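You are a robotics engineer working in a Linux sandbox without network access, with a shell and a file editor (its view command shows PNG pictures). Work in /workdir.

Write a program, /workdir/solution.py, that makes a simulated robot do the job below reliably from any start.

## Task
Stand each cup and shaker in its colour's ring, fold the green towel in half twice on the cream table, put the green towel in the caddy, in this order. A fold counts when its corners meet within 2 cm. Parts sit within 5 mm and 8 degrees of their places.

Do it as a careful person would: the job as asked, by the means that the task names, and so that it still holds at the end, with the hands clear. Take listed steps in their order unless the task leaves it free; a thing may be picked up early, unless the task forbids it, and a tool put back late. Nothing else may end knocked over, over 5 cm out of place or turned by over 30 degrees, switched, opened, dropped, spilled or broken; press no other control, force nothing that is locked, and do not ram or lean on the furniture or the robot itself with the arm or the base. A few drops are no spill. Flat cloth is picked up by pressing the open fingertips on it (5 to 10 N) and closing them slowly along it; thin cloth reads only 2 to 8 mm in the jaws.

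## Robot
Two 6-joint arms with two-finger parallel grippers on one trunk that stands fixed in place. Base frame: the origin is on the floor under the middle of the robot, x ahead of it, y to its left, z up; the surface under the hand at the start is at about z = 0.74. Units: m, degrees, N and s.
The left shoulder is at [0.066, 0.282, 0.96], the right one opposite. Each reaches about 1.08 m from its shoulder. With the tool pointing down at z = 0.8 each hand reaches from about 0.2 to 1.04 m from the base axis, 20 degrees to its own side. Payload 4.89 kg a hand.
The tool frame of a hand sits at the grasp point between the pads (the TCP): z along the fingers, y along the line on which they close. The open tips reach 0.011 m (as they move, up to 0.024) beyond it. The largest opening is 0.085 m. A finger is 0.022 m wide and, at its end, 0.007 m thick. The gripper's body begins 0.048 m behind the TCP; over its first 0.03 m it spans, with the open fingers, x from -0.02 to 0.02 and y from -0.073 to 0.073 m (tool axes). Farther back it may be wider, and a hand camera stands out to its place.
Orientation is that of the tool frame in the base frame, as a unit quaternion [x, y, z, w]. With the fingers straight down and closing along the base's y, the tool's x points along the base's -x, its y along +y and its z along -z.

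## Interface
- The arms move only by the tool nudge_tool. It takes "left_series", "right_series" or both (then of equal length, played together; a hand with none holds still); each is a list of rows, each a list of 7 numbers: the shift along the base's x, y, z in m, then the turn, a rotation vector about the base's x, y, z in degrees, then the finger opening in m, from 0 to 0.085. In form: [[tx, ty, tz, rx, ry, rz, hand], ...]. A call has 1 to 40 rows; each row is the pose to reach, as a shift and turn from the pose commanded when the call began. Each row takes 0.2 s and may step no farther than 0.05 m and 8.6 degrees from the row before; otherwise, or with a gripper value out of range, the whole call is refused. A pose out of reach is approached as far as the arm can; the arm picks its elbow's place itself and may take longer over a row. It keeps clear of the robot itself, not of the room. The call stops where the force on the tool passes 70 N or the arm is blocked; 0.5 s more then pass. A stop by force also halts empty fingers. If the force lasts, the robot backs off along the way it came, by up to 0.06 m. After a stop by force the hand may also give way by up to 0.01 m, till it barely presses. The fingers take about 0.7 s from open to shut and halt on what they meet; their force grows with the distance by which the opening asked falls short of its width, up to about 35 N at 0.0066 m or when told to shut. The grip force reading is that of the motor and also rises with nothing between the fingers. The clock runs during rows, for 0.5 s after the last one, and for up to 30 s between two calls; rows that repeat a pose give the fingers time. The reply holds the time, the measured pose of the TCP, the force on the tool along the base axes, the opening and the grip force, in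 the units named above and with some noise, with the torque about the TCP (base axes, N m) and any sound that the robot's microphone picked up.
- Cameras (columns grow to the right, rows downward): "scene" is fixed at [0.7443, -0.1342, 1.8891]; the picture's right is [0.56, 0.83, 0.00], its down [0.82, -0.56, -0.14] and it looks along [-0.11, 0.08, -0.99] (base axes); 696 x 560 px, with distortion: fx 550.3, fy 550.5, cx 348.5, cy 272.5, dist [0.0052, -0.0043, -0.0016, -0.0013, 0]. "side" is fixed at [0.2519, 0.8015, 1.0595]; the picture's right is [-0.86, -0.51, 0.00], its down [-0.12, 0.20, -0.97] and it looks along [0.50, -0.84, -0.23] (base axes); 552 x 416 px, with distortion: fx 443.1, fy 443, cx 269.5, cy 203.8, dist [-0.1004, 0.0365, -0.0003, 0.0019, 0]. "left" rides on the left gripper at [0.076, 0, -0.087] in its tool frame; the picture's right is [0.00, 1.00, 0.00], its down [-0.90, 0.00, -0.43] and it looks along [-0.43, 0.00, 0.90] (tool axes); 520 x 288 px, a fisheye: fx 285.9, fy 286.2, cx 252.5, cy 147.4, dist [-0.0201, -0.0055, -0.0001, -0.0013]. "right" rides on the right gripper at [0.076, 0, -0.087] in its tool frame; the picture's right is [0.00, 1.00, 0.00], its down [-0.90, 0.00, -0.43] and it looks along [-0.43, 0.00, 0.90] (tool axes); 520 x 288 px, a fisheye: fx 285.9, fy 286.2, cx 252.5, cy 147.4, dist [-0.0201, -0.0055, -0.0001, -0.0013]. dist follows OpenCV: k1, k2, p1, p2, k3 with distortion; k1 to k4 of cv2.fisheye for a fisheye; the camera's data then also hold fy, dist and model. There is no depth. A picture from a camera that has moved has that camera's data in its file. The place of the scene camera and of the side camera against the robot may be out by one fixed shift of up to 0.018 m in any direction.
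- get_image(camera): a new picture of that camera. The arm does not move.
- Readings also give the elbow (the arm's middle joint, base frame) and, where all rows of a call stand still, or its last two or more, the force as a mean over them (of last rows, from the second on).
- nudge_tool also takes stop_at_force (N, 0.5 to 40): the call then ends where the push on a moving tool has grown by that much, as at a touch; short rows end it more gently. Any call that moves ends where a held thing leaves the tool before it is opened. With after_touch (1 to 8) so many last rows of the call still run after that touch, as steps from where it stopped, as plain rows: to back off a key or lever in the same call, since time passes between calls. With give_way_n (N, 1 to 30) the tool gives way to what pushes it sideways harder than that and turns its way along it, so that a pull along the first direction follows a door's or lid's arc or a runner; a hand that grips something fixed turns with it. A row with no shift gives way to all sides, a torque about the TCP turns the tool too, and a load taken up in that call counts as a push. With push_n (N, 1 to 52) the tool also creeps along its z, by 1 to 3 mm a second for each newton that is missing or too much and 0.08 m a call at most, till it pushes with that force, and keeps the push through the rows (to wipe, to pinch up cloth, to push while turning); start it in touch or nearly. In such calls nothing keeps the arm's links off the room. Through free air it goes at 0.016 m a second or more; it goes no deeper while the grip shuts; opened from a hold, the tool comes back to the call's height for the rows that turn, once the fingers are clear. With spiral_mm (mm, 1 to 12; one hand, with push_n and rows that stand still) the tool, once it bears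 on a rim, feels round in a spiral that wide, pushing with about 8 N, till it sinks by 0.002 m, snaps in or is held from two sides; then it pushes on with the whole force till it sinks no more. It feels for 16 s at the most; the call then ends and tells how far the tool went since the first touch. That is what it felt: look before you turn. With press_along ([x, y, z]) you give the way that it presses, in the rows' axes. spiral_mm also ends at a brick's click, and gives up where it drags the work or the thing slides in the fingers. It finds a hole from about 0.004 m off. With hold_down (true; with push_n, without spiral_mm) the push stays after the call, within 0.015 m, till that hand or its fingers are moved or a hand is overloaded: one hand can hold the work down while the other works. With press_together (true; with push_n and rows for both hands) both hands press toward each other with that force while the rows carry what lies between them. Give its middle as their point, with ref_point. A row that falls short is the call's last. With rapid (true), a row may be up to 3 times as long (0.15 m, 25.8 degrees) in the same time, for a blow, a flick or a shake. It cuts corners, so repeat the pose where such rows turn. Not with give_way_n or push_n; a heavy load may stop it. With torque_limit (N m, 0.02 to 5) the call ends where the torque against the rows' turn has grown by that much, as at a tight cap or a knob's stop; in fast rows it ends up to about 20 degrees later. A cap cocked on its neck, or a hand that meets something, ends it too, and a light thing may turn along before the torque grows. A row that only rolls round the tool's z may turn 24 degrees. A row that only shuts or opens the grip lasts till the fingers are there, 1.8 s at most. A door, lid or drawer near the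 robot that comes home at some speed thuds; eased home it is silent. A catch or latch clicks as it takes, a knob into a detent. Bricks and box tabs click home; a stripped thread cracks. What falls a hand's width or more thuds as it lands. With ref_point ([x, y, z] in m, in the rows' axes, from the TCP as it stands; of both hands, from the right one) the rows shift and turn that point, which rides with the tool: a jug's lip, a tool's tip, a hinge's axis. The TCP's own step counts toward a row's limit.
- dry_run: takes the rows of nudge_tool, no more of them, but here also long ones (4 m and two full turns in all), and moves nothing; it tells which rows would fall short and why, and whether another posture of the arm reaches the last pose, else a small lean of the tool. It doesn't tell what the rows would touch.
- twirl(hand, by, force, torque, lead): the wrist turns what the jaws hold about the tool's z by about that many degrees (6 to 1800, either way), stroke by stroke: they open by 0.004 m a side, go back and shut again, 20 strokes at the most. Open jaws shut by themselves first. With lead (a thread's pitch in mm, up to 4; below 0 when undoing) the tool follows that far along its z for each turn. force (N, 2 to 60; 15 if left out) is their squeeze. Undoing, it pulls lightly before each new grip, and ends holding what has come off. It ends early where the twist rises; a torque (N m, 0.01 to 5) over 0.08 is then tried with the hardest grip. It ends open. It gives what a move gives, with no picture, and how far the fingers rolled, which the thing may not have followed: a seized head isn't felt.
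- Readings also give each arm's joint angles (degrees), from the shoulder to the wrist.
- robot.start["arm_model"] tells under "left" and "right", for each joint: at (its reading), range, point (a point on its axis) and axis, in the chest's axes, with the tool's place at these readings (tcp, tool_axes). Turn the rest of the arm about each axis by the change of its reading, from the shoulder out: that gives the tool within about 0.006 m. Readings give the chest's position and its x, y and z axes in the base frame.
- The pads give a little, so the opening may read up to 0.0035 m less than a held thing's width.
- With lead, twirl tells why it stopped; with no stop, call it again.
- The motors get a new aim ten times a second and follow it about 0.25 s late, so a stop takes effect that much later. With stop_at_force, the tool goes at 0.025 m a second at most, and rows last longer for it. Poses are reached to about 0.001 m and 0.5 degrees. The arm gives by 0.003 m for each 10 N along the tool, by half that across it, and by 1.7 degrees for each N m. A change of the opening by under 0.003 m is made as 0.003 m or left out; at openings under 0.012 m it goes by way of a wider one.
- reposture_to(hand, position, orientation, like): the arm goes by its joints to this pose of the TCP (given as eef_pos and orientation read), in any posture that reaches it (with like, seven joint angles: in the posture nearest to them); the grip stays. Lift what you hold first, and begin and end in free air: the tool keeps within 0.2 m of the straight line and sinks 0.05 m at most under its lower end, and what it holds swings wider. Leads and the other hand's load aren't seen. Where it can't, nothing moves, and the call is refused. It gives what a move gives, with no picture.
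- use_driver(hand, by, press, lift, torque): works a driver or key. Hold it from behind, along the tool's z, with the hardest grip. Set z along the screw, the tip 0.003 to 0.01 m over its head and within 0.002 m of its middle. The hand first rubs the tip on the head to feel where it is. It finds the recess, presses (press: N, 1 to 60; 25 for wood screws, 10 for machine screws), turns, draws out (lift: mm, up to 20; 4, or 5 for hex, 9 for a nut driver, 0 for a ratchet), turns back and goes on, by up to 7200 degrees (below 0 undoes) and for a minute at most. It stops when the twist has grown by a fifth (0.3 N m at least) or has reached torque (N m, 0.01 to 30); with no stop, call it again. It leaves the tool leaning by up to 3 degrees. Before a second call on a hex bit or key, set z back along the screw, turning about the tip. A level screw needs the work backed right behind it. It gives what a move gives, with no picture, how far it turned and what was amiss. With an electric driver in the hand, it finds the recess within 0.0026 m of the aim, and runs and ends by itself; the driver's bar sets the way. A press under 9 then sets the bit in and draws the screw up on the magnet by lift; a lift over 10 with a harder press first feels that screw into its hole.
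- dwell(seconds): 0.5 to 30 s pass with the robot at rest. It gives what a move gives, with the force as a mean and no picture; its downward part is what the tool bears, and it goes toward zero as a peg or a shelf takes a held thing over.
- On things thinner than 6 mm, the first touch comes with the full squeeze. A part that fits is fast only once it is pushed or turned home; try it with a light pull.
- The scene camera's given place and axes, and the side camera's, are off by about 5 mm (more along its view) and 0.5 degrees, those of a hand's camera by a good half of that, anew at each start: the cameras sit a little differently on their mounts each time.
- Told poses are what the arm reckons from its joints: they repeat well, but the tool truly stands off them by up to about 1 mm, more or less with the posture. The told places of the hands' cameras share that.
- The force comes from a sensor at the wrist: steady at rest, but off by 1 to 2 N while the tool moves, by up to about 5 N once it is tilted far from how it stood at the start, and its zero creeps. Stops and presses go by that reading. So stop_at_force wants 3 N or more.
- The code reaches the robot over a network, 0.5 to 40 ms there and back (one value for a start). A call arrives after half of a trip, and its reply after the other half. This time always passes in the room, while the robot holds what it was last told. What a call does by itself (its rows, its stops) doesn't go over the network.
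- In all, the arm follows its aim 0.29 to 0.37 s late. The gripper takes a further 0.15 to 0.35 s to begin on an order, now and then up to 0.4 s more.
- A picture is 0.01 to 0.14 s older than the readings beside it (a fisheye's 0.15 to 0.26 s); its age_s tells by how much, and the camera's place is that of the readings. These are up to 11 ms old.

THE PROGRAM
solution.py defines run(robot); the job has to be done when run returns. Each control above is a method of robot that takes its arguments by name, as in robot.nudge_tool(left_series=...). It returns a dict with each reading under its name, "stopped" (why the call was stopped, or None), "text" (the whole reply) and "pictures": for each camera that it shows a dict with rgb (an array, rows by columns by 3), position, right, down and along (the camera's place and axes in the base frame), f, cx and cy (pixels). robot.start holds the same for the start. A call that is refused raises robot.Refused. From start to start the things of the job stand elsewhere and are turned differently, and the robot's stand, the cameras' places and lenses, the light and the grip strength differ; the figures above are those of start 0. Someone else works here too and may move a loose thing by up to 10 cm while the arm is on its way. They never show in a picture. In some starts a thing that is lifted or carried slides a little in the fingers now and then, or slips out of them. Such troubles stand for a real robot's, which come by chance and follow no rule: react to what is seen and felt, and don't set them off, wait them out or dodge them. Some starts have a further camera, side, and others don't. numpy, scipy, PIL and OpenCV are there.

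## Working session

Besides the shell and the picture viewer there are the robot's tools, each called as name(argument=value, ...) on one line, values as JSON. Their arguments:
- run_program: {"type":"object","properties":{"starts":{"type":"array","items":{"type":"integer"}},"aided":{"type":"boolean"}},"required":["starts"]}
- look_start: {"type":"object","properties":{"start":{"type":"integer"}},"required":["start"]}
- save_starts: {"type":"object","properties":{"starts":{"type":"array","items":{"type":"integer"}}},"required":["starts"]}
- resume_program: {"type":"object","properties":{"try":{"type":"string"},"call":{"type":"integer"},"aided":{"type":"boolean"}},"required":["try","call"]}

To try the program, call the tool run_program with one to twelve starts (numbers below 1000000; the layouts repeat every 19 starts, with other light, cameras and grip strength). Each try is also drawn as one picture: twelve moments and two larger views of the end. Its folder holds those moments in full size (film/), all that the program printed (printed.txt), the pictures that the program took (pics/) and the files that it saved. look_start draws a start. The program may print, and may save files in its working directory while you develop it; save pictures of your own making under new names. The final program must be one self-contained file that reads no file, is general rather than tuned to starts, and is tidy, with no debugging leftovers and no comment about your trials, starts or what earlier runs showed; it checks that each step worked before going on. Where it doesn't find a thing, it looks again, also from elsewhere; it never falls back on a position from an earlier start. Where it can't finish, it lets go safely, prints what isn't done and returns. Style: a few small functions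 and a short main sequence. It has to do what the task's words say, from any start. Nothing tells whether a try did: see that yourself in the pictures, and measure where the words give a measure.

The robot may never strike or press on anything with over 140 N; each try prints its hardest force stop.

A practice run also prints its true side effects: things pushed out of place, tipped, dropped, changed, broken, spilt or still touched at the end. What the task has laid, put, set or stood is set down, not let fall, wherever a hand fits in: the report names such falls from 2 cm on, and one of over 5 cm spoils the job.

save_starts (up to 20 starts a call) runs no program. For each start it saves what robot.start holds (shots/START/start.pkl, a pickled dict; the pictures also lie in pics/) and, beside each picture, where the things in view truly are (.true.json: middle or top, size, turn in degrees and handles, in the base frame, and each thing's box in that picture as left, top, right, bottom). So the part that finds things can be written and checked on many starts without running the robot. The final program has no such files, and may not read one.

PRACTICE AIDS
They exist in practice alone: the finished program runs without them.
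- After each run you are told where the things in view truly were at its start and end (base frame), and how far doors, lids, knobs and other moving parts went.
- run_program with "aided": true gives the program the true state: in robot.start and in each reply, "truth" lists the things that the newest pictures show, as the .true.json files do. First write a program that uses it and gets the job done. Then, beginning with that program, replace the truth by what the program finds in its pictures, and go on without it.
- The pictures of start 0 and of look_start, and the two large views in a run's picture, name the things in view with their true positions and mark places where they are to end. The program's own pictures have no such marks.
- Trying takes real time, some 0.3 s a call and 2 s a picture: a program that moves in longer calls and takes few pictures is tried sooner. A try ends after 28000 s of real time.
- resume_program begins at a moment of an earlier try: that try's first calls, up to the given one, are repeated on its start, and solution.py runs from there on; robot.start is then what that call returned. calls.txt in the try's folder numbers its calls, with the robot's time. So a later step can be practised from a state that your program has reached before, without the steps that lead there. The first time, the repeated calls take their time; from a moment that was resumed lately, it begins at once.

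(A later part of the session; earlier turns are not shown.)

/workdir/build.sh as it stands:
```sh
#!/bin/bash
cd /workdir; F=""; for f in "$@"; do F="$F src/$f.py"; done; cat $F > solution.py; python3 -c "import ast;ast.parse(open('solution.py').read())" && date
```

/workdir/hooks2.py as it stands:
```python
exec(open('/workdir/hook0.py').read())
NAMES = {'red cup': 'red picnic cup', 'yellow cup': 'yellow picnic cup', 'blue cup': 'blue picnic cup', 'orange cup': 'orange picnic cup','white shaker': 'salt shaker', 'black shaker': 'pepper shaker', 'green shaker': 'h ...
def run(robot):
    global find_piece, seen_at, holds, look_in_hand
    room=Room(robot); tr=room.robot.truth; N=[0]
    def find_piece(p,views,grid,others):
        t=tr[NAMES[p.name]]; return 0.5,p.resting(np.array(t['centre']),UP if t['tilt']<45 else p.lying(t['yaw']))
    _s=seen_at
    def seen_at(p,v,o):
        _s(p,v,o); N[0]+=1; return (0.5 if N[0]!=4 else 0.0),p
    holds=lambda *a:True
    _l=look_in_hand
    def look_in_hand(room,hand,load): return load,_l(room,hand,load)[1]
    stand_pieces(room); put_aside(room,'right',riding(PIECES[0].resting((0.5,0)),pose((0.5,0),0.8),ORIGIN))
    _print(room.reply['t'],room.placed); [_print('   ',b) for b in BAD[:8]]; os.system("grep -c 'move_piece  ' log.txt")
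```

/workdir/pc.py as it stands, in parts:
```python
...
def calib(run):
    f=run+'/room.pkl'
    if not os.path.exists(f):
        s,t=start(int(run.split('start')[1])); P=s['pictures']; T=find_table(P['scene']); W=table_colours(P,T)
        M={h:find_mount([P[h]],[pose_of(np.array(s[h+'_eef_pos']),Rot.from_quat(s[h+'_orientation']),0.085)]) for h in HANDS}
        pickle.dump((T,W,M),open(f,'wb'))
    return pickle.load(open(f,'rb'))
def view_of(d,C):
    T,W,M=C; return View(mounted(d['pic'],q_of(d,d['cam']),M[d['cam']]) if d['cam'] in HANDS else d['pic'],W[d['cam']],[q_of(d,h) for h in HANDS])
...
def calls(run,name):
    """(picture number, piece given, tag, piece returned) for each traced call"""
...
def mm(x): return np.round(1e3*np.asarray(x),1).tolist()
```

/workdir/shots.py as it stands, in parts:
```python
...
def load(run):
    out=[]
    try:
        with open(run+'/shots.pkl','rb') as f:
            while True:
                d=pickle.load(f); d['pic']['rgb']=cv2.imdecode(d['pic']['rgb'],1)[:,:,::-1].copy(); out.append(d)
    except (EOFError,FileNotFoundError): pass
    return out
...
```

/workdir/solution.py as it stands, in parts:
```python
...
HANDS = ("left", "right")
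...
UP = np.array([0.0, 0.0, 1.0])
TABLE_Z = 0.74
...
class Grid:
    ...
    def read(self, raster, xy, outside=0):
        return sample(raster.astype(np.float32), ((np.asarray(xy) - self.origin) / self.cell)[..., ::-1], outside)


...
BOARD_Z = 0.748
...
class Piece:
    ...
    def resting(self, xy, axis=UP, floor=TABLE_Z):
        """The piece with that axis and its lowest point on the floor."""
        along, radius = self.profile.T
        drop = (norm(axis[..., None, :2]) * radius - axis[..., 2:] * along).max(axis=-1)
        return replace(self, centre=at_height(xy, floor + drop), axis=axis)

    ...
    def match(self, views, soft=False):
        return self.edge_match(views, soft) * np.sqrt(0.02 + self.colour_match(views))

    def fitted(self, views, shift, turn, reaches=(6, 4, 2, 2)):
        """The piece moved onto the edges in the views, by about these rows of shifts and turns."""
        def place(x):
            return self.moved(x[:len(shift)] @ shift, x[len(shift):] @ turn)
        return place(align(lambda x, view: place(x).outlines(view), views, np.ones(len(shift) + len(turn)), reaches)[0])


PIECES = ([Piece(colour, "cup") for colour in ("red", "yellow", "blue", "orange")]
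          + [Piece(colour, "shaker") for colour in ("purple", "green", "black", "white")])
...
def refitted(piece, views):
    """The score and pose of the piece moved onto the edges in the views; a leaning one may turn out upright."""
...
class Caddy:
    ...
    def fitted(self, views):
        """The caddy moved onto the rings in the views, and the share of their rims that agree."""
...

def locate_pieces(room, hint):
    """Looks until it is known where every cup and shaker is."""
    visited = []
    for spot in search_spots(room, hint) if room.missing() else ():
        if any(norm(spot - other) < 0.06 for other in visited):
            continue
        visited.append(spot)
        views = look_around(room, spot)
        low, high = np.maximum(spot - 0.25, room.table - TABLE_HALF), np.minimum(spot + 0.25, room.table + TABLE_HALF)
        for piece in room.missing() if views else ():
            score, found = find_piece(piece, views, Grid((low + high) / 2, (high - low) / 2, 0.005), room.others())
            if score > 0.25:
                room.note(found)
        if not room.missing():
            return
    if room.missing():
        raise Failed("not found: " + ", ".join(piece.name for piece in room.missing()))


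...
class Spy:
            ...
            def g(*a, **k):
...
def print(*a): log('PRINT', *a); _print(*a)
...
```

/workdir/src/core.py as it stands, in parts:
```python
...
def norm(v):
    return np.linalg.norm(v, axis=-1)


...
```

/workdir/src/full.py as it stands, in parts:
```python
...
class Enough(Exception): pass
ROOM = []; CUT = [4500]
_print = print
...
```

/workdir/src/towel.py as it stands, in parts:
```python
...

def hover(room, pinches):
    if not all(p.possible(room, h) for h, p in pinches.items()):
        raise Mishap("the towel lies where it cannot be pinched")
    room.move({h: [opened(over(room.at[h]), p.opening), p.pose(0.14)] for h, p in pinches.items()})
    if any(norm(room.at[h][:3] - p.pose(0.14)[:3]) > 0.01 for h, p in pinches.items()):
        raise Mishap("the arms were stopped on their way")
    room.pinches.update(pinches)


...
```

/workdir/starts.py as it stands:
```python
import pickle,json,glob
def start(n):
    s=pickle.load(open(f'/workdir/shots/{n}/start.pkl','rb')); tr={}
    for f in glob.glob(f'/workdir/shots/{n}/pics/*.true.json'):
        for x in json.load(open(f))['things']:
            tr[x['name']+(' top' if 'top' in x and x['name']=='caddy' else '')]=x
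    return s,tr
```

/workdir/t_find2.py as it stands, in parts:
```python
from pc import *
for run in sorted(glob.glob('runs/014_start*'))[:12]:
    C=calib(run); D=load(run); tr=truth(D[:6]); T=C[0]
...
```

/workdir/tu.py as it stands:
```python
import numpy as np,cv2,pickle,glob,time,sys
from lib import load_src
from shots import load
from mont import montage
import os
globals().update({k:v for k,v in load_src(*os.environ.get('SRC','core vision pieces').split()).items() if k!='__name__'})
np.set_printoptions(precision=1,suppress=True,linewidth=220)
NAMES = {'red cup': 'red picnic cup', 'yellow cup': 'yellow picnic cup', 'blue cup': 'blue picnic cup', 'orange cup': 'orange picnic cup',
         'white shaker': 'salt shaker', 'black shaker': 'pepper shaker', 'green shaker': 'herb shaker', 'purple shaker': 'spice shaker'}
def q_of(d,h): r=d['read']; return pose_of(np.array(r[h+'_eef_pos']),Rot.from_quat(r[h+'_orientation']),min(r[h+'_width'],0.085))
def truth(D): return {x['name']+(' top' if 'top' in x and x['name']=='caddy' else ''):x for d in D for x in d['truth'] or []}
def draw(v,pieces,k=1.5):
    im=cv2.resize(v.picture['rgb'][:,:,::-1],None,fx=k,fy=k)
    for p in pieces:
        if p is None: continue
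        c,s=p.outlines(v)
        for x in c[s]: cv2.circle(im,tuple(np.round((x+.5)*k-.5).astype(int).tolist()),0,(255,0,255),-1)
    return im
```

```bash
cd /workdir; sed -i 's/def hover(room, pinches)/def poise(room, pinches)/; s/    hover(room, pinches)/    poise(room, pinches)/' src/towel.py; ./build.sh core vision pieces caddy move plan room handle cloth towel main; python3 - <<'E'
import ast,collections
t=ast.parse(open('/workdir/solution.py').read()); c=collections.Counter()
for n in t.body:
    if isinstance(n,(ast.FunctionDef,ast.ClassDef)): c[n.name]+=1
    if isinstance(n,ast.Assign):
        for x in ast.walk(n.targets[0]):
            if isinstance(x,ast.Name): c[x.id]+=1
print([k for k,v in c.items() if v>1])
used=collections.Counter(x.id for x in ast.walk(t) if isinstance(x,ast.Name) and isinstance(x.ctx,ast.Load))
print('unused',[k for k in c if not used[k]])
E
cat > t_find3.py <<'E'
from pc import *
for run in sorted(glob.glob('runs/014_start*'))[:2]:
    C=calib(run); D=load(run); tr=truth(D[:6]); T=C[0]
    S=[d for d in D if 'locate_pieces' in d['tag'] and d['cam'] in HANDS][:3]; V=[view_of(d,C) for d in S]; print([d['n'] for d in S], {k:v for k,v in tr.items() if 'board' in k})
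    for p in PIECES:
        x=tr[NAMES[p.name]]; g=replace(p,centre=np.array(x['centre']),axis=UP)
        if x['tilt']>3: continue
        sh=0.005*np.eye(3); free=g.fitted(V,sh,0*sh)
        F=[g.resting(g.centre,UP,fl).fitted(V,sh*(1,1,.05),0*sh,(9,6,4,2,2)) for fl in (TABLE_Z,BOARD_Z)]
        print(p.name,x['centre'],'free',mm(free.centre-g.centre),'%.2f'%free.match(V),[(mm(f.centre-g.centre),round(float(f.match(V)),2)) for f in F], mm(refitted(g,V)[1].centre-g.centre))
E
python3 t_find3.py
```

```text
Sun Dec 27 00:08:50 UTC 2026
[]
unused ['run']
[12, 15, 18] {'cup board': {'name': 'cup board', 'centre': [0.704, 0.351, 0.744], 'size': [0.16, 0.33, 0.008], 'yaw': -90.0, 'tilt': 0, 'foot_top_z': [0.74, 0.748]}}
red cup [0.746, 0.391, 0.783] free [0.6, -1.4, -7.7] 0.51 [([0.6, -1.4, -8.0], 0.51), ([0.1, -1.6, -0.1], 0.41)] [0.6, -1.4, -8.0]
yellow cup [0.576, 0.391, 0.783] free [-3.9, 1.1, -6.8] 0.39 [([-4.4, 1.2, -8.0], 0.39), ([-3.2, 0.9, -0.1], 0.34)] [-4.4, 1.2, -8.0]
orange cup [0.661, 0.391, 0.783] free [-2.1, -0.1, -7.9] 0.47 [([-2.1, -0.1, -8.0], 0.48), ([-2.0, 0.1, -0.1], 0.43)] [-2.1, -0.1, -8.0]
purple shaker [0.778, 0.325, 0.784] free [0.4, -3.8, -7.1] 0.34 [([0.6, -3.9, -8.0], 0.34), ([-0.2, -3.6, -0.1], 0.26)] [0.6, -3.9, -8.0]
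green shaker [0.576, 0.306, 0.784] free [-5.6, -2.4, -7.0] 0.31 [([-5.8, -2.6, -8.0], 0.32), ([-4.8, -1.1, -0.1], 0.26)] [-5.8, -2.6, -8.0]
black shaker [0.842, 0.274, 0.784] free [0.6, -4.3, -3.9] 0.30 [([1.9, -5.1, -7.9], 0.3), ([0.2, -4.0, -0.0], 0.28)] [1.9, -5.1, -8.0]
[12, 15, 18] {'cup board': {'name': 'cup board', 'centre': [0.734, 0.347, 0.744], 'size': [0.16, 0.33, 0.008], 'yaw': -91.0, 'tilt': 0, 'foot_top_z': [0.74, 0.748]}}
red cup [0.777, 0.386, 0.783] free [0.7, -0.2, -6.0] 0.50 [([0.7, -0.2, -8.0], 0.5), ([0.5, -0.3, -0.1], 0.46)] [0.7, -0.2, -8.0]
yellow cup [0.607, 0.389, 0.783] free [-1.6, 2.5, -4.9] 0.44 [([-1.9, 2.7, -8.0], 0.44), ([-1.3, 2.2, -0.1], 0.38)] [-1.9, 2.7, -8.0]
blue cup [0.862, 0.384, 0.783] free [2.4, -0.9, -5.4] 0.50 [([2.7, -0.9, -8.0], 0.5), ([1.6, -1.1, -0.1], 0.44)] [2.7, -0.9, -8.0]
orange cup [0.698, 0.363, 0.783] free [-1.3, 1.8, -7.2] 0.42 [([-1.4, 1.8, -8.0], 0.42), ([-1.0, 1.9, -0.1], 0.4)] [-1.4, 1.8, -8.0]
purple shaker [0.796, 0.312, 0.784] free [-0.3, -1.4, -6.3] 0.38 [([0.1, -1.6, -8.0], 0.38), ([-1.2, -1.0, -0.1], 0.33)] [0.1, -1.6, -8.0]
green shaker [0.632, 0.297, 0.784] free [-3.3, -1.2, -6.8] 0.35 [([-3.4, -1.3, -8.0], 0.35), ([-2.6, -0.3, -0.1], 0.29)] [-3.4, -1.3, -8.0]
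black shaker [0.864, 0.27, 0.784] free [0.2, -2.3, -3.5] 0.41 [([1.3, -2.9, -7.9], 0.39), ([-0.5, -2.0, -0.1], 0.37)] [1.3, -2.9, -8.0]
white shaker [0.691, 0.303, 0.784] free [-2.2, -2.6, -7.3] 0.31 [([-2.2, -2.5, -8.0], 0.3), ([-2.4, -2.3, -0.1], 0.3)] [-2.2, -2.5, -8.0]
```

```bash
cd /workdir; cat > t_close2.py <<'E'
from pc import *
R=[];RM=[]
for run in sorted(glob.glob('runs/014_start*')):
    C=calib(run); D={d['n']:d for d in load(run)}
    for n,p,tag,res in calls(run,'look_closely'):
        if '/take/' not in tag or res is None: continue
        d=D[n]; t=truth([d]).get(NAMES[p.name]); v=view_of(d,C); s,f=refitted(p,[v]); c=np.array(t['centre'])
        R.append((p.kind=='cup',t['tilt']<3,c[2]>0.78,*(1e3*(f.centre-c)),1e3*norm((f.centre-c)[:2]),abs(f.tilt-t['tilt'])))
R=np.array(R)
for k in (1,0):
  for u in (1,0):
    A=R[(R[:,0]==k)&(R[:,1]==u)][:,3:]; print('cup' if k else 'shaker','upright' if u else 'other',len(A),'median',np.median(A,0),'p90',np.quantile(abs(A),.9,axis=0),'max',abs(A).max(0), np.round(np.sort(A[:,2])).astype(int).tolist())
E
python3 t_close2.py
```

```text
cup upright 62 median [-0.2  0.3  0.   1.3  0. ] p90 [2.  1.9 3.2 2.5 0. ] max [4.6 7.8 8.  9.  0. ] [-8, -6, -4, -4, -3, -3, -3, -3, -2, 0, 0, 0, 0, 0, 0, 0, 0, 0, 0, 0, 0, 0, 0, 0, 0, 0, 0, 0, 0, 0, 0, 0, 0, 0, 0, 0, 0, 0, 0, 0, 0, 0, 0, 0, 0, 0, 0, 0, 0, 0, 0, 0, 0, 0, 0, 0, 0, 0, 0, 0, 3, 7]
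cup other 11 median [-0.1  0.1  0.9  1.3  1.2] p90 [1.6 1.6 1.4 1.9 1.8] max [ 1.7 14.3  6.5 14.3 32.3] [1, 1, 1, 1, 1, 1, 1, 1, 1, 1, 6]
shaker upright 51 median [-0.2  0.1 -0.   1.3  0. ] p90 [1.8 1.5 2.6 2.3 0. ] max [3.8 3.  8.  4.3 0. ] [-8, -8, -6, -6, -3, -3, -2, 0, 0, 0, 0, 0, 0, 0, 0, 0, 0, 0, 0, 0, 0, 0, 0, 0, 0, 0, 0, 0, 0, 0, 0, 0, 0, 0, 0, 0, 0, 0, 0, 0, 0, 0, 0, 0, 0, 0, 0, 0, 0, 0, 0]
shaker other 13 median [-0.1  0.7 -0.1  1.2  0.2] p90 [1.1 1.7 0.1 1.8 0.2] max [1.4 1.9 2.1 1.9 0.2] [-2, 0, 0, 0, 0, 0, 0, 0, 0, 0, 0, 0, 0]
```

```bash
cd /workdir; sed -i 's/CUT = \[4500\]/CUT = [4300]/' src/full.py; ./build.sh core vision pieces caddy move plan room handle cloth towel main dev full exp14; for n in 0 5; do python3 t_fake.py $n "$(cat hooks2.py)" 2>&1 | cut -c1-220 | tail -12; done;  python3 t_fake.py 3 "$(cat hooks.py)" 2>&1 | cut -c1-120 | tail -3
```

```text
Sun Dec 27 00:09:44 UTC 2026
11
Trying again: the orange cup is not where it was
313.39999999999975 {'orange cup', 'red cup', 'white shaker', 'yellow cup', 'purple shaker', 'black shaker', 'green shaker', 'blue cup'}
14
Trying again: the yellow cup is not where it was
379.1999999999994 {'blue cup', 'green shaker', 'orange cup', 'white shaker', 'purple shaker', 'red cup', 'black shaker', 'yellow cup'}
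PEEL 2 calls 21 w 2 before [[-462, 244, 0], [-462, 44, 0], [-262, 44, 0], [-262, 244, 0]] z now [0, 0, 0, 0]
PEEL 3 calls 25 w 2 before [[-478, 244, 0], [-478, 44, 0], [-278, 44, 0], [-278, 244, 0]] z now [0, 0, 0, 0]
127.7000000000001
```

run_program(starts=[57,59,61,62,64,65,67,69,70,71,73,75], aided=true)

```text
start 57: the program ran to its end; ended at 1526 s after 765 calls; force stops 0; side effects: none; picture: runs/028_start57/film.png
truly, at the start (base frame, m): red picnic cup middle [0.746, 0.391, 0.783], turned -90.0 degrees; yellow picnic cup middle [0.576, 0.391, 0.783], turned -90.0 degrees; blue picnic cup middle [0.884, 0.379, 0.78], turned 60.0 degrees; orange picnic cup middle [0.661, 0.391, 0.783], turned -90.0 degrees; salt shaker middle [0.725, 0.213, 0.756], turned -1.0 degrees; pepper shaker middle [0.842, 0.274, 0.784], turned 76.0 degrees; herb shaker middle [0.576, 0.306, 0.784], turned -90.0 degrees; spice shaker middle [0.778, 0.325, 0.784], turned 13.0 degrees; green towel middle [0.666, 0.052, 0.762], its own corners [[0.666, 0.12, 0.741], [0.765, -0.011, 0.743], [0.693, 0.018, 0.794], [0.605, 0.183, 0.741]], 24% lying open; cream table top [0.639, -0.039, 0.74], turned 90.0 degrees; caddy top [0.642, -0.429, 0.746], turned -90.0 degrees; cup board middle [0.704, 0.351, 0.744], turned -90.0 degrees; caddy middle [0.704, -0.429, 0.758], turned -90.0 degrees
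truly, at the end (base frame, m): red picnic cup middle [0.84, -0.321, 0.781], turned 150.0 degrees; yellow picnic cup middle [0.84, -0.391, 0.781], turned -149.0 degrees; blue picnic cup middle [0.84, -0.457, 0.781], turned -77.0 degrees; orange picnic cup middle [0.841, -0.529, 0.781], turned 136.0 degrees; salt shaker middle [0.774, -0.319, 0.782], turned -71.0 degrees; pepper shaker middle [0.776, -0.389, 0.782], turned 16.0 degrees; herb shaker middle [0.776, -0.46, 0.782], turned -180.0 degrees; spice shaker middle [0.776, -0.529, 0.782], turned -108.0 degrees; green towel middle [0.619, 0.001, 0.742], its own corners [[0.763, -0.167, 0.749], [0.396, -0.15, 0.741], [0.386, 0.165, 0.749], [0.766, 0.16, 0.759]], 87% lying open; cream table top [0.639, -0.039, 0.74], turned 90.0 degrees; caddy top [0.637, -0.425, 0.746], turned -90.0 degrees; cup board middle [0.704, 0.351, 0.744], turned -90.0 degrees; caddy middle [0.699, -0.425, 0.758], turned -90.0 degrees
Trying again: the towel's corners do not meet
Trying again: the towel does not come to lie flat
Trying again: the towel does not come to lie flat

start 59: the program ran to its end; ended at 1509 s after 746 calls; force stops 0; side effects: picnic towel is still touched; picture: runs/028_start59/film.png
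truly, at the start (base frame, m): red picnic cup middle [0.702, 0.319, 0.783], turned -93.0 degrees; yellow picnic cup middle [0.532, 0.327, 0.783], turned -93.0 degrees; blue picnic cup middle [0.773, 0.338, 0.783], turned 85.0 degrees; orange picnic cup middle [0.617, 0.323, 0.783], turned -93.0 degrees; salt shaker middle [0.582, 0.25, 0.784], turned -10.0 degrees; pepper shaker middle [0.787, 0.21, 0.784], turned 5.0 degrees; herb shaker middle [0.528, 0.242, 0.784], turned -93.0 degrees; spice shaker middle [0.721, 0.255, 0.784], turned 70.0 degrees; green towel middle [0.665, -0.093, 0.762], its own corners [[0.695, -0.024, 0.741], [0.749, -0.178, 0.744], [0.688, -0.136, 0.783], [0.649, 0.045, 0.741]], 25% lying open; cream table top [0.589, -0.139, 0.74], turned 90.0 degrees; caddy top [0.592, -0.529, 0.746], turned -90.0 degrees; cup board middle [0.658, 0.281, 0.744], turned -93.0 degrees; caddy middle [0.654, -0.529, 0.758], turned -90.0 degrees; green outlet valve middle [0.639, 0.565, 0.757], turned -90.0 degrees; chrome valve cover middle [0.709, 0.565, 0.759], turned -90.0 degrees
truly, at the end (base frame, m): red picnic cup middle [0.793, -0.419, 0.781], turned 162.0 degrees; yellow picnic cup middle [0.794, -0.491, 0.781], turned 177.0 degrees; blue picnic cup middle [0.795, -0.56, 0.781], turned -66.0 degrees; orange picnic cup middle [0.795, -0.63, 0.781], turned 146.0 degrees; salt shaker middle [0.73, -0.419, 0.782], turned -71.0 degrees; pepper shaker middle [0.73, -0.49, 0.782], turned -24.0 degrees; herb shaker middle [0.729, -0.559, 0.782], turned -168.0 degrees; spice shaker middle [0.73, -0.63, 0.782], turned -21.0 degrees; green towel middle [0.425, -0.335, 0.794], its own corners [[0.384, -0.269, 0.743], [0.422, -0.531, 0.959], [0.37,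 -0.339, 0.749], [0.462, -0.103, 0.758]], 24% lying open; cream table top [0.589, -0.139, 0.74], turned 90.0 degrees; caddy top [0.592, -0.524, 0.746], turned -90.0 degrees; caddy middle [0.654, -0.524, 0.758], turned -90.0 degrees; cup board middle [0.658, 0.281, 0.744], turned -93.0 degrees
Trying again: the arm was stopped on its way
Done.
Trying again: the towel does not come to lie flat
Trying again: the towel's corners do not meet
Trying again: the towel slipped

start 61: the program ran to its end; ended at 1466 s after 781 calls; force stops 0; side effects: none; picture: runs/028_start61/film.png
truly, at the start (base frame, m): red picnic cup middle [0.746, 0.291, 0.783], turned -90.0 degrees; yellow picnic cup middle [0.576, 0.291, 0.783], turned -90.0 degrees; blue picnic cup middle [0.854, 0.274, 0.783], turned -73.0 degrees; orange picnic cup middle [0.661, 0.291, 0.783], turned -90.0 degrees; salt shaker middle [0.635, 0.118, 0.756], turned 180.0 degrees; pepper shaker middle [0.863, 0.12, 0.756], turned 0.0 degrees; herb shaker middle [0.535, 0.096, 0.776], turned -54.0 degrees; spice shaker middle [0.7, 0.209, 0.784], turned 36.0 degrees; green towel middle [0.712, -0.085, 0.762], its own corners [[0.694, -0.012, 0.748], [0.825, -0.098, 0.743], [0.756, -0.181, 0.759], [0.578, -0.002, 0.741]], 24% lying open; cream table top [0.639, -0.139, 0.74], turned 90.0 degrees; caddy top [0.642, -0.529, 0.746], turned -90.0 degrees; cup board middle [0.704, 0.251, 0.744], turned -90.0 degrees
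truly, at the end (base frame, m): red picnic cup middle [0.845, -0.423, 0.781], turned 179.0 degrees; yellow picnic cup middle [0.845, -0.495, 0.781], turned -150.0 degrees; blue picnic cup middle [0.844, -0.565, 0.781], turned 167.0 degrees; orange picnic cup middle [0.844, -0.633, 0.781], turned 150.0 degrees; salt shaker middle [0.78, -0.423, 0.782], turned 131.0 degrees; pepper shaker middle [0.779, -0.494, 0.782], turned 176.0 degrees; herb shaker middle [0.779, -0.563, 0.782], turned -115.0 degrees; spice shaker middle [0.778, -0.632, 0.782], turned -38.0 degrees; green towel middle [0.619, -0.075, 0.743], its own corners [[0.396, 0.093, 0.746], [0.772, -0.003, 0.742], [0.755, -0.236, 0.744], [0.406, -0.224, 0.756]], 85% lying open; cream table top [0.639, -0.139, 0.74], turned 90.0 degrees; caddy top [0.642, -0.527, 0.746], turned -91.0 degrees; cup board middle [0.704, 0.251, 0.744], turned -90.0 degrees; caddy middle [0.704, -0.527, 0.758], turned -91.0 degrees
Trying again: the towel's corners do not meet
Trying again: the towel's corners do not meet
Trying again: the towel's corners do not meet

start 62: the program ran to its end; ended at 1485 s after 760 calls; force stops 0; side effects: picnic towel is still touched; picture: runs/028_start62/film.png
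truly, at the start (base frame, m): red picnic cup middle [0.745, 0.447, 0.78], turned -172.0 degrees; yellow picnic cup middle [0.621, 0.416, 0.783], turned 117.0 degrees; blue picnic cup middle [0.842, 0.447, 0.78], turned 84.0 degrees; orange picnic cup middle [0.731, 0.355, 0.783], turned 177.0 degrees; salt shaker middle [0.798, 0.376, 0.784], turned -165.0 degrees; pepper shaker middle [0.803, 0.211, 0.756], turned 1.0 degrees; herb shaker middle [0.482, 0.288, 0.756], turned -90.0 degrees; spice shaker middle [0.737, 0.225, 0.756], turned 2.0 degrees; green towel middle [0.708, -0.006, 0.759], its own corners [[0.734, 0.066, 0.741], [0.815, -0.035, 0.745], [0.74, -0.05, 0.791], [0.621, 0.097, 0.742]], 24% lying open; cream table top [0.639, -0.039, 0.74], turned 90.0 degrees; caddy top [0.642, -0.429, 0.746], turned -90.0 degrees; cup board middle [0.704, 0.351, 0.744], turned -90.0 degrees; green outlet valve middle [0.689, 0.665, 0.757], turned -90.0 degrees; chrome valve cover middle [0.759, 0.665, 0.759], turned -90.0 degrees; caddy middle [0.704, -0.429, 0.758], turned -90.0 degrees
truly, at the end (base frame, m): red picnic cup middle [0.833, -0.319, 0.781], turned 42.0 degrees; yellow picnic cup middle [0.834, -0.389, 0.781], turned 59.0 degrees; blue picnic cup middle [0.834, -0.457, 0.781], turned -65.0 degrees; orange picnic cup middle [0.836, -0.527, 0.781], turned 71.0 degrees; salt shaker middle [0.768, -0.318, 0.782], turned 149.0 degrees; pepper shaker middle [0.768, -0.388, 0.782], turned -140.0 degrees; herb shaker middle [0.769, -0.458, 0.782], turned 169.0 degrees; spice shaker middle [0.77, -0.528, 0.782], turned -72.0 degrees; green towel middle [0.417, 0.253, 0.789], its own corners [[0.362, 0.0, 0.741], [0.431, 0.316, 0.741], [0.423, 0.423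, 0.908], [0.41, 0.191, 0.741]], 28% lying open; cream table top [0.639, -0.039, 0.74], turned 90.0 degrees; caddy top [0.631, -0.427, 0.746], turned -89.0 degrees; cup board middle [0.704, 0.351, 0.744], turned -90.0 degrees; green outlet valve middle [0.689, 0.665, 0.757], turned -90.0 degrees
Trying again: the yellow cup is not where it was
Done.
Trying again: the towel lies in a heap
Trying again: the towel's corners do not meet
Trying again: the towel is not in view
Trying again: the towel is not in view

start 64: the program ran to its end; ended at 1403 s after 730 calls; force stops 0; side effects: none; picture: runs/028_start64/film.png
truly, at the start (base frame, m): red picnic cup middle [0.701, 0.466, 0.783], turned 30.0 degrees; yellow picnic cup middle [0.526, 0.441, 0.783], turned -90.0 degrees; blue picnic cup middle [0.831, 0.431, 0.781], turned 49.0 degrees; orange picnic cup middle [0.612, 0.495, 0.78], turned -111.0 degrees; salt shaker middle [0.686, 0.332, 0.784], turned -58.0 degrees; pepper shaker middle [0.775, 0.266, 0.756], turned 180.0 degrees; herb shaker middle [0.544, 0.374, 0.784], turned -179.0 degrees; spice shaker middle [0.694, 0.39, 0.784], turned -166.0 degrees; green towel middle [0.692, 0.011, 0.76], its own corners [[0.713, 0.078, 0.746], [0.797, -0.039, 0.744], [0.724, -0.025, 0.786], [0.614, 0.132, 0.741]], 26% lying open; cream table top [0.589, 0.011, 0.74], turned 90.0 degrees; caddy top [0.592, -0.379, 0.746], turned -90.0 degrees; cup board middle [0.654, 0.401, 0.744], turned -90.0 degrees; caddy middle [0.654, -0.379, 0.758], turned -90.0 degrees
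truly, at the end (base frame, m): red picnic cup middle [0.793, -0.275, 0.781], turned -124.0 degrees; yellow picnic cup middle [0.792, -0.346, 0.781], turned 179.0 degrees; blue picnic cup middle [0.791, -0.415, 0.781], turned -133.0 degrees; orange picnic cup middle [0.789, -0.486, 0.781], turned -144.0 degrees; salt shaker middle [0.728, -0.272, 0.782], turned -134.0 degrees; pepper shaker middle [0.726, -0.342, 0.782], turned 154.0 degrees; herb shaker middle [0.725, -0.412, 0.782], turned 90.0 degrees; spice shaker middle [0.725, -0.483, 0.782], turned 68.0 degrees; green towel middle [0.447, 0.028, 0.751], its own corners [[0.384, 0.166, 0.755], [0.318, 0.034, 0.748], [0.375, 0.086, 0.741], [0.409, 0.149, 0.745]], 29% lying open; cream table top [0.589, 0.011, 0.74], turned 90.0 degrees; caddy top [0.588, -0.375, 0.746], turned -91.0 degrees; cup board middle [0.654, 0.401, 0.744], turned -90.0 degrees; caddy middle [0.65, -0.376, 0.758], turned -91.0 degrees
Trying again: the orange cup is not where it was
Done.
Trying again: the towel's corners do not meet

start 65: the program ran to its end; ended at 1510 s after 775 calls; force stops 0; side effects: none; picture: runs/028_start65/film.png
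truly, at the start (base frame, m): red picnic cup middle [0.793, 0.394, 0.783], turned -7.0 degrees; yellow picnic cup middle [0.574, 0.413, 0.783], turned -13.0 degrees; blue picnic cup middle [0.868, 0.376, 0.783], turned -178.0 degrees; orange picnic cup middle [0.665, 0.443, 0.781], turned 66.0 degrees; salt shaker middle [0.627, 0.296, 0.784], turned 58.0 degrees; pepper shaker middle [0.831, 0.306, 0.784], turned -90.0 degrees; herb shaker middle [0.576, 0.306, 0.784], turned -90.0 degrees; spice shaker middle [0.759, 0.219, 0.756], turned -1.0 degrees; green towel middle [0.685, -0.034, 0.762], its own corners [[0.723, 0.029, 0.747], [0.756, -0.122, 0.742], [0.687, -0.1, 0.801], [0.649, 0.121, 0.741]], 24% lying open; cream table top [0.639, -0.039, 0.74], turned 90.0 degrees; caddy top [0.642, -0.429, 0.746], turned -90.0 degrees; green outlet valve middle [0.689, 0.665, 0.757], turned -90.0 degrees; yellow ball cage middle [0.689, 0.745, 0.759], turned -90.0 degrees; blue valve ball middle [0.689, 0.825, 0.762], turned -90.0 degrees
truly, at the end (base frame, m): red picnic cup middle [0.843, -0.324, 0.781], turned -157.0 degrees; yellow picnic cup middle [0.842, -0.393, 0.781], turned -73.0 degrees; blue picnic cup middle [0.842, -0.462, 0.781], turned 31.0 degrees; orange picnic cup middle [0.843, -0.533, 0.781], turned 37.0 degrees; salt shaker middle [0.778, -0.323, 0.782], turned 13.0 degrees; pepper shaker middle [0.776, -0.391, 0.782], turned 163.0 degrees; herb shaker middle [0.777, -0.461, 0.782], turned -165.0 degrees; spice shaker middle [0.776, -0.531, 0.782], turned -72.0 degrees; green towel middle [0.638, -0.029, 0.742], its own corners [[0.764, 0.151, 0.744], [0.397, 0.117, 0.741], [0.43, -0.206, 0.741], [0.798, -0.173, 0.751]], 87% lying open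; cream table top [0.639, -0.039, 0.74], turned 90.0 degrees; caddy top [0.64, -0.427, 0.746], turned -90.0 degrees; cup board middle [0.704, 0.351, 0.744], turned -90.0 degrees; caddy middle [0.702, -0.427, 0.758], turned -90.0 degrees
Trying again: the towel's corners do not meet
Trying again: the towel's corners do not meet
Trying again: the towel does not come to lie flat

start 67: the program ran to its end; ended at 1518 s after 752 calls; force stops 0; side effects: none; picture: runs/028_start67/film.png
truly, at the start (base frame, m): red picnic cup middle [0.695, 0.442, 0.783], turned -90.0 degrees; yellow picnic cup middle [0.525, 0.441, 0.783], turned -90.0 degrees; blue picnic cup middle [0.789, 0.472, 0.783], turned -133.0 degrees; orange picnic cup middle [0.61, 0.441, 0.783], turned -90.0 degrees; salt shaker middle [0.882, 0.325, 0.756], turned -93.0 degrees; pepper shaker middle [0.717, 0.382, 0.784], turned -81.0 degrees; herb shaker middle [0.526, 0.356, 0.784], turned -90.0 degrees; spice shaker middle [0.649, 0.272, 0.756], turned -1.0 degrees; green towel middle [0.649, 0.017, 0.761], its own corners [[0.634, 0.098, 0.741], [0.758, -0.014, 0.744], [0.685, -0.003, 0.789], [0.542, 0.124, 0.741]], 24% lying open; cream table top [0.589, 0.011, 0.74], turned 90.0 degrees; caddy top [0.592, -0.379, 0.746], turned -90.0 degrees; caddy middle [0.654, -0.379, 0.758], turned -90.0 degrees; cup board middle [0.654, 0.402, 0.744], turned -90.0 degrees
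truly, at the end (base frame, m): red picnic cup middle [0.792, -0.269, 0.781], turned 135.0 degrees; yellow picnic cup middle [0.793, -0.34, 0.781], turned 134.0 degrees; blue picnic cup middle [0.792, -0.409, 0.781], turned 62.0 degrees; orange picnic cup middle [0.793, -0.479, 0.781], turned 135.0 degrees; salt shaker middle [0.729, -0.271, 0.782], turned 41.0 degrees; pepper shaker middle [0.728, -0.34, 0.782], turned -141.0 degrees; herb shaker middle [0.727, -0.41, 0.782], turned 179.0 degrees; spice shaker middle [0.729, -0.481, 0.782], turned -160.0 degrees; green towel middle [0.624, 0.027, 0.742], its own corners [[0.404, -0.153, 0.745], [0.76, -0.11, 0.758], [0.76, 0.209, 0.742], [0.393, 0.177, 0.752]], 88% lying open; cream table top [0.589, 0.011, 0.74], turned 90.0 degrees; caddy top [0.591, -0.374, 0.746], turned -90.0 degrees; cup board middle [0.654, 0.402, 0.744], turned -90.0 degrees; caddy middle [0.653, -0.375, 0.758], turned -90.0 degrees; green outlet valve middle [0.639, 0.715, 0.757], turned -90.0 degrees; chrome valve cover middle [0.709, 0.715, 0.759], turned -90.0 degrees; yellow ball cage middle [0.639, 0.795, 0.759], turned -90.0 degrees
Trying again: the yellow cup is not where it was
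Trying again: the purple shaker is not where it was
Trying again: the purple shaker is not where it was
Done.
Trying again: the towel does not come to lie flat
Trying again: the towel does not come to lie flat

start 69: the program ran to its end; ended at 1480 s after 761 calls; force stops 0; side effects: picnic towel is still touched; picture: runs/028_start69/film.png
truly, at the start (base frame, m): red picnic cup middle [0.8, 0.398, 0.78], turned -50.0 degrees; yellow picnic cup middle [0.628, 0.36, 0.783], turned 76.0 degrees; blue picnic cup middle [0.881, 0.341, 0.783], turned -90.0 degrees; orange picnic cup middle [0.711, 0.341, 0.783], turned -90.0 degrees; salt shaker middle [0.68, 0.251, 0.784], turned -15.0 degrees; pepper shaker middle [0.975, 0.248, 0.756], turned -94.0 degrees; herb shaker middle [0.746, 0.168, 0.756], turned 1.0 degrees; spice shaker middle [0.809, 0.238, 0.784], turned -72.0 degrees; green towel middle [0.794, -0.071, 0.762], its own corners [[0.839, -0.006, 0.751], [0.891, -0.137, 0.744], [0.8, -0.131, 0.821], [0.712, 0.065, 0.741]], 27% lying open; cream table top [0.689, -0.089, 0.74], turned 90.0 degrees; caddy top [0.692, -0.479, 0.746], turned -90.0 degrees; cup board middle [0.754, 0.301, 0.744], turned -90.0 degrees; caddy middle [0.754, -0.479, 0.758], turned -90.0 degrees
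truly, at the end (base frame, m): red picnic cup middle [0.895, -0.372, 0.781], turned 157.0 degrees; yellow picnic cup middle [0.892, -0.441, 0.781], turned 15.0 degrees; blue picnic cup middle [0.895, -0.513, 0.781], turned 119.0 degrees; orange picnic cup middle [0.892, -0.58, 0.781], turned 165.0 degrees; salt shaker middle [0.829, -0.371, 0.782], turned -60.0 degrees; pepper shaker middle [0.828, -0.44, 0.782], turned 149.0 degrees; herb shaker middle [0.829, -0.51, 0.782], turned -57.0 degrees; spice shaker middle [0.83, -0.581, 0.782], turned -147.0 degrees; green towel middle [0.48, -0.014, 0.756], its own corners [[0.569, -0.064, 0.744], [0.441, 0.258, 0.742], [0.702, 0.051, 0.743], [0.426, -0.306, 0.786]], 56% lying open; cream table top [0.689, -0.089, 0.74], turned 90.0 degrees; caddy top [0.692, -0.475, 0.746], turned -90.0 degrees; cup board middle [0.754, 0.301, 0.744], turned -90.0 degrees; caddy middle [0.754, -0.475, 0.758], turned -90.0 degrees
Trying again: the towel slipped
Trying again: the towel's corners do not meet
Trying again: the towel's corners do not meet
Trying again: the towel is tangled

start 70: the program ran to its end; ended at 1468 s after 747 calls; force stops 0; side effects: none; picture: runs/028_start70/film.png
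truly, at the start (base frame, m): red picnic cup middle [0.863, 0.195, 0.783], turned -108.0 degrees; yellow picnic cup middle [0.716, 0.298, 0.781], turned 87.0 degrees; blue picnic cup middle [0.96, 0.195, 0.783], turned -67.0 degrees; orange picnic cup middle [0.782, 0.221, 0.783], turned -108.0 degrees; salt shaker middle [0.726, 0.168, 0.784], turned -7.0 degrees; pepper shaker middle [0.625, 0.093, 0.756], turned -18.0 degrees; herb shaker middle [0.784, 0.129, 0.784], turned -180.0 degrees; spice shaker middle [0.689, 0.127, 0.784], turned 79.0 degrees; green towel middle [0.798, -0.204, 0.763], its own corners [[0.803, -0.128, 0.741], [0.911, -0.25, 0.743], [0.806, -0.22, 0.797], [0.715, -0.073, 0.741]], 26% lying open; cream table top [0.739, -0.189, 0.74], turned 90.0 degrees; caddy top [0.742, -0.579, 0.746], turned -90.0 degrees; cup board middle [0.81, 0.17, 0.744], turned -108.0 degrees
truly, at the end (base frame, m): red picnic cup middle [0.941, -0.465, 0.781], turned 147.0 degrees; yellow picnic cup middle [0.941, -0.536, 0.781], turned 11.0 degrees; blue picnic cup middle [0.942, -0.606, 0.781], turned 171.0 degrees; orange picnic cup middle [0.942, -0.674, 0.781], turned 132.0 degrees; salt shaker middle [0.875, -0.465, 0.782], turned -53.0 degrees; pepper shaker middle [0.875, -0.535, 0.782], turned -93.0 degrees; herb shaker middle [0.876, -0.605, 0.782], turned 119.0 degrees; spice shaker middle [0.875, -0.674, 0.782], turned -11.0 degrees; green towel middle [0.625, -0.172, 0.742], its own corners [[0.749, 0.0, 0.755], [0.386, -0.021, 0.741], [0.409, -0.355, 0.743], [0.76, -0.311, 0.758]], 86% lying open; cream table top [0.739, -0.189, 0.74], turned 90.0 degrees; caddy top [0.738, -0.571, 0.746], turned -90.0 degrees; cup board middle [0.81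, 0.17, 0.744], turned -108.0 degrees; caddy middle [0.8, -0.571, 0.758], turned -90.0 degrees
Trying again: the towel's corners do not meet
Trying again: the arms were stopped on their way
Done.

start 71: the program ran to its end; ended at 1396 s after 688 calls; force stops 0; side effects: none; picture: runs/028_start71/film.png
truly, at the start (base frame, m): red picnic cup middle [0.851, 0.435, 0.78], turned -95.0 degrees; yellow picnic cup middle [0.632, 0.379, 0.783], turned -90.0 degrees; blue picnic cup middle [0.923, 0.336, 0.783], turned 165.0 degrees; orange picnic cup middle [0.717, 0.379, 0.783], turned -90.0 degrees; salt shaker middle [0.843, 0.334, 0.784], turned -51.0 degrees; pepper shaker middle [0.853, 0.265, 0.784], turned 49.0 degrees; herb shaker middle [0.647, 0.281, 0.784], turned -128.0 degrees; spice shaker middle [0.778, 0.303, 0.784], turned 177.0 degrees; green towel middle [0.713, -0.018, 0.763], its own corners [[0.761, 0.041, 0.748], [0.789, -0.111, 0.743], [0.644, -0.105, 0.741], [0.691, 0.13, 0.741]], 27% lying open; cream table top [0.689, -0.039, 0.74], turned 90.0 degrees; caddy top [0.692, -0.429, 0.746], turned -90.0 degrees; caddy middle [0.754, -0.429, 0.758], turned -90.0 degrees; green outlet valve middle [0.739, 0.665, 0.757], turned -90.0 degrees
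truly, at the end (base frame, m): red picnic cup middle [0.894, -0.324, 0.781], turned 134.0 degrees; yellow picnic cup middle [0.892, -0.393, 0.781], turned -150.0 degrees; blue picnic cup middle [0.893, -0.462, 0.781], turned 27.0 degrees; orange picnic cup middle [0.891, -0.532, 0.781], turned 179.0 degrees; salt shaker middle [0.829, -0.322, 0.782], turned -126.0 degrees; pepper shaker middle [0.828, -0.391, 0.782], turned -11.0 degrees; herb shaker middle [0.827, -0.461, 0.782], turned 142.0 degrees; spice shaker middle [0.829, -0.532, 0.782], turned 72.0 degrees; green towel middle [0.64, -0.017, 0.742], its own corners [[0.417, -0.179, 0.741], [0.773, -0.161, 0.763], [0.724, 0.138, 0.743], [0.441, 0.131, 0.756]], 83% lying open; cream table top [0.689, -0.039, 0.74], turned 90.0 degrees; caddy top [0.691, -0.426, 0.746], turned -91.0 degrees; cup board middle [0.76, 0.339, 0.744], turned -90.0 degrees; caddy middle [0.753, -0.426, 0.758], turned -91.0 degrees
Trying again: the towel lies in a heap
Trying again: the towel does not come to lie flat
Trying again: the towel does not come to lie flat

start 73: the program ran to its end; ended at 1370 s after 680 calls; force stops 0; side effects: none; picture: runs/028_start73/film.png
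truly, at the start (base frame, m): red picnic cup middle [0.808, 0.441, 0.783], turned -93.0 degrees; yellow picnic cup middle [0.643, 0.475, 0.783], turned 62.0 degrees; blue picnic cup middle [0.886, 0.468, 0.783], turned 85.0 degrees; orange picnic cup middle [0.723, 0.445, 0.783], turned -93.0 degrees; salt shaker middle [0.604, 0.344, 0.784], turned 178.0 degrees; pepper shaker middle [0.901, 0.324, 0.784], turned -94.0 degrees; herb shaker middle [0.668, 0.385, 0.784], turned -135.0 degrees; spice shaker middle [0.749, 0.356, 0.784], turned 178.0 degrees; green towel middle [0.728, 0.09, 0.761], its own corners [[0.751, 0.156, 0.741], [0.797, -0.001, 0.744], [0.744, 0.038, 0.791], [0.709, 0.222, 0.741]], 23% lying open; cream table top [0.689, 0.011, 0.74], turned 90.0 degrees; caddy top [0.692, -0.379, 0.746], turned -90.0 degrees; cup board middle [0.764, 0.403, 0.744], turned -93.0 degrees; green outlet valve middle [0.739, 0.715, 0.757], turned -90.0 degrees; chrome valve cover middle [0.809, 0.715, 0.759], turned -90.0 degrees; yellow ball cage middle [0.739, 0.795, 0.759], turned -90.0 degrees; orange plunger middle [0.944, 0.715, 0.797], turned -90.0 degrees
truly, at the end (base frame, m): red picnic cup middle [0.894, -0.274, 0.781], turned -167.0 degrees; yellow picnic cup middle [0.893, -0.343, 0.781], turned -74.0 degrees; blue picnic cup middle [0.894, -0.412, 0.781], turned -54.0 degrees; orange picnic cup middle [0.894, -0.482, 0.781], turned 106.0 degrees; salt shaker middle [0.828, -0.274, 0.782], turned 133.0 degrees; pepper shaker middle [0.828, -0.343, 0.782], turned 177.0 degrees; herb shaker middle [0.828, -0.413, 0.782], turned 135.0 degrees; spice shaker middle [0.829, -0.483, 0.782], turned 57.0 degrees; green towel middle [0.561, 0.05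, 0.742], its own corners [[0.361, 0.015, 0.746], [0.361, 0.018, 0.746], [0.603, 0.251, 0.741], [0.601, 0.244, 0.743]], 52% lying open; cream table top [0.689, 0.011, 0.74], turned 90.0 degrees; caddy top [0.692, -0.379, 0.746], turned -90.0 degrees; cup board middle [0.764, 0.403, 0.744], turned -93.0 degrees
Trying again: the towel does not come to lie flat
Trying again: the towel is tangled

start 75: the program ran to its end; ended at 1492 s after 739 calls; force stops 0; side effects: picnic towel is still touched; picture: runs/028_start75/film.png
truly, at the start (base frame, m): red picnic cup middle [0.792, 0.348, 0.783], turned -86.0 degrees; yellow picnic cup middle [0.622, 0.336, 0.783], turned -86.0 degrees; blue picnic cup middle [0.877, 0.354, 0.783], turned -86.0 degrees; orange picnic cup middle [0.714, 0.37, 0.783], turned 17.0 degrees; salt shaker middle [0.885, 0.179, 0.756], turned 6.0 degrees; pepper shaker middle [0.853, 0.285, 0.784], turned -85.0 degrees; herb shaker middle [0.603, 0.238, 0.784], turned -141.0 degrees; spice shaker middle [0.775, 0.257, 0.784], turned 176.0 degrees; green towel middle [0.729, -0.004, 0.762], its own corners [[0.798, 0.04, 0.766], [0.796, -0.101, 0.743], [0.74, -0.066, 0.791], [0.713, 0.144, 0.741]], 23% lying open; cream table top [0.639, -0.089, 0.74], turned 90.0 degrees; caddy top [0.642, -0.479, 0.746], turned -90.0 degrees; cup board middle [0.753, 0.305, 0.744], turned -86.0 degrees; green outlet valve middle [0.689, 0.615, 0.757], turned -90.0 degrees; chrome valve cover middle [0.759, 0.615, 0.759], turned -90.0 degrees; caddy middle [0.704, -0.479, 0.758], turned -90.0 degrees; orange plunger middle [0.894, 0.615, 0.797], turned -90.0 degrees
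truly, at the end (base frame, m): red picnic cup middle [0.843, -0.372, 0.781], turned 139.0 degrees; yellow picnic cup middle [0.842, -0.441, 0.781], turned -161.0 degrees; blue picnic cup middle [0.842, -0.511, 0.781], turned 139.0 degrees; orange picnic cup middle [0.843, -0.58, 0.781], turned -58.0 degrees; salt shaker middle [0.779, -0.371, 0.782], turned -42.0 degrees; pepper shaker middle [0.778, -0.441, 0.782], turned -145.0 degrees; herb shaker middle [0.779, -0.512, 0.782], turned 129.0 degrees; spice shaker middle [0.779, -0.58, 0.782], turned 86.0 degrees; green towel middle [0.486, -0.034, 0.754], its own corners [[0.428, -0.337, 0.792], [0.677, 0.043, 0.742], [0.428, 0.186, 0.777], [0.611, -0.11, 0.741]], 50% lying open; cream table top [0.639, -0.089, 0.74], turned 90.0 degrees; caddy top [0.641, -0.477, 0.746], turned -90.0 degrees; cup board middle [0.753, 0.305, 0.744], turned -86.0 degrees; caddy middle [0.703, -0.477, 0.758], turned -90.0 degrees
Trying again: the red cup is not where it was
Trying again: the towel does not come to lie flat
Trying again: the towel's corners do not meet
Trying again: the towel does not come to lie flat
```

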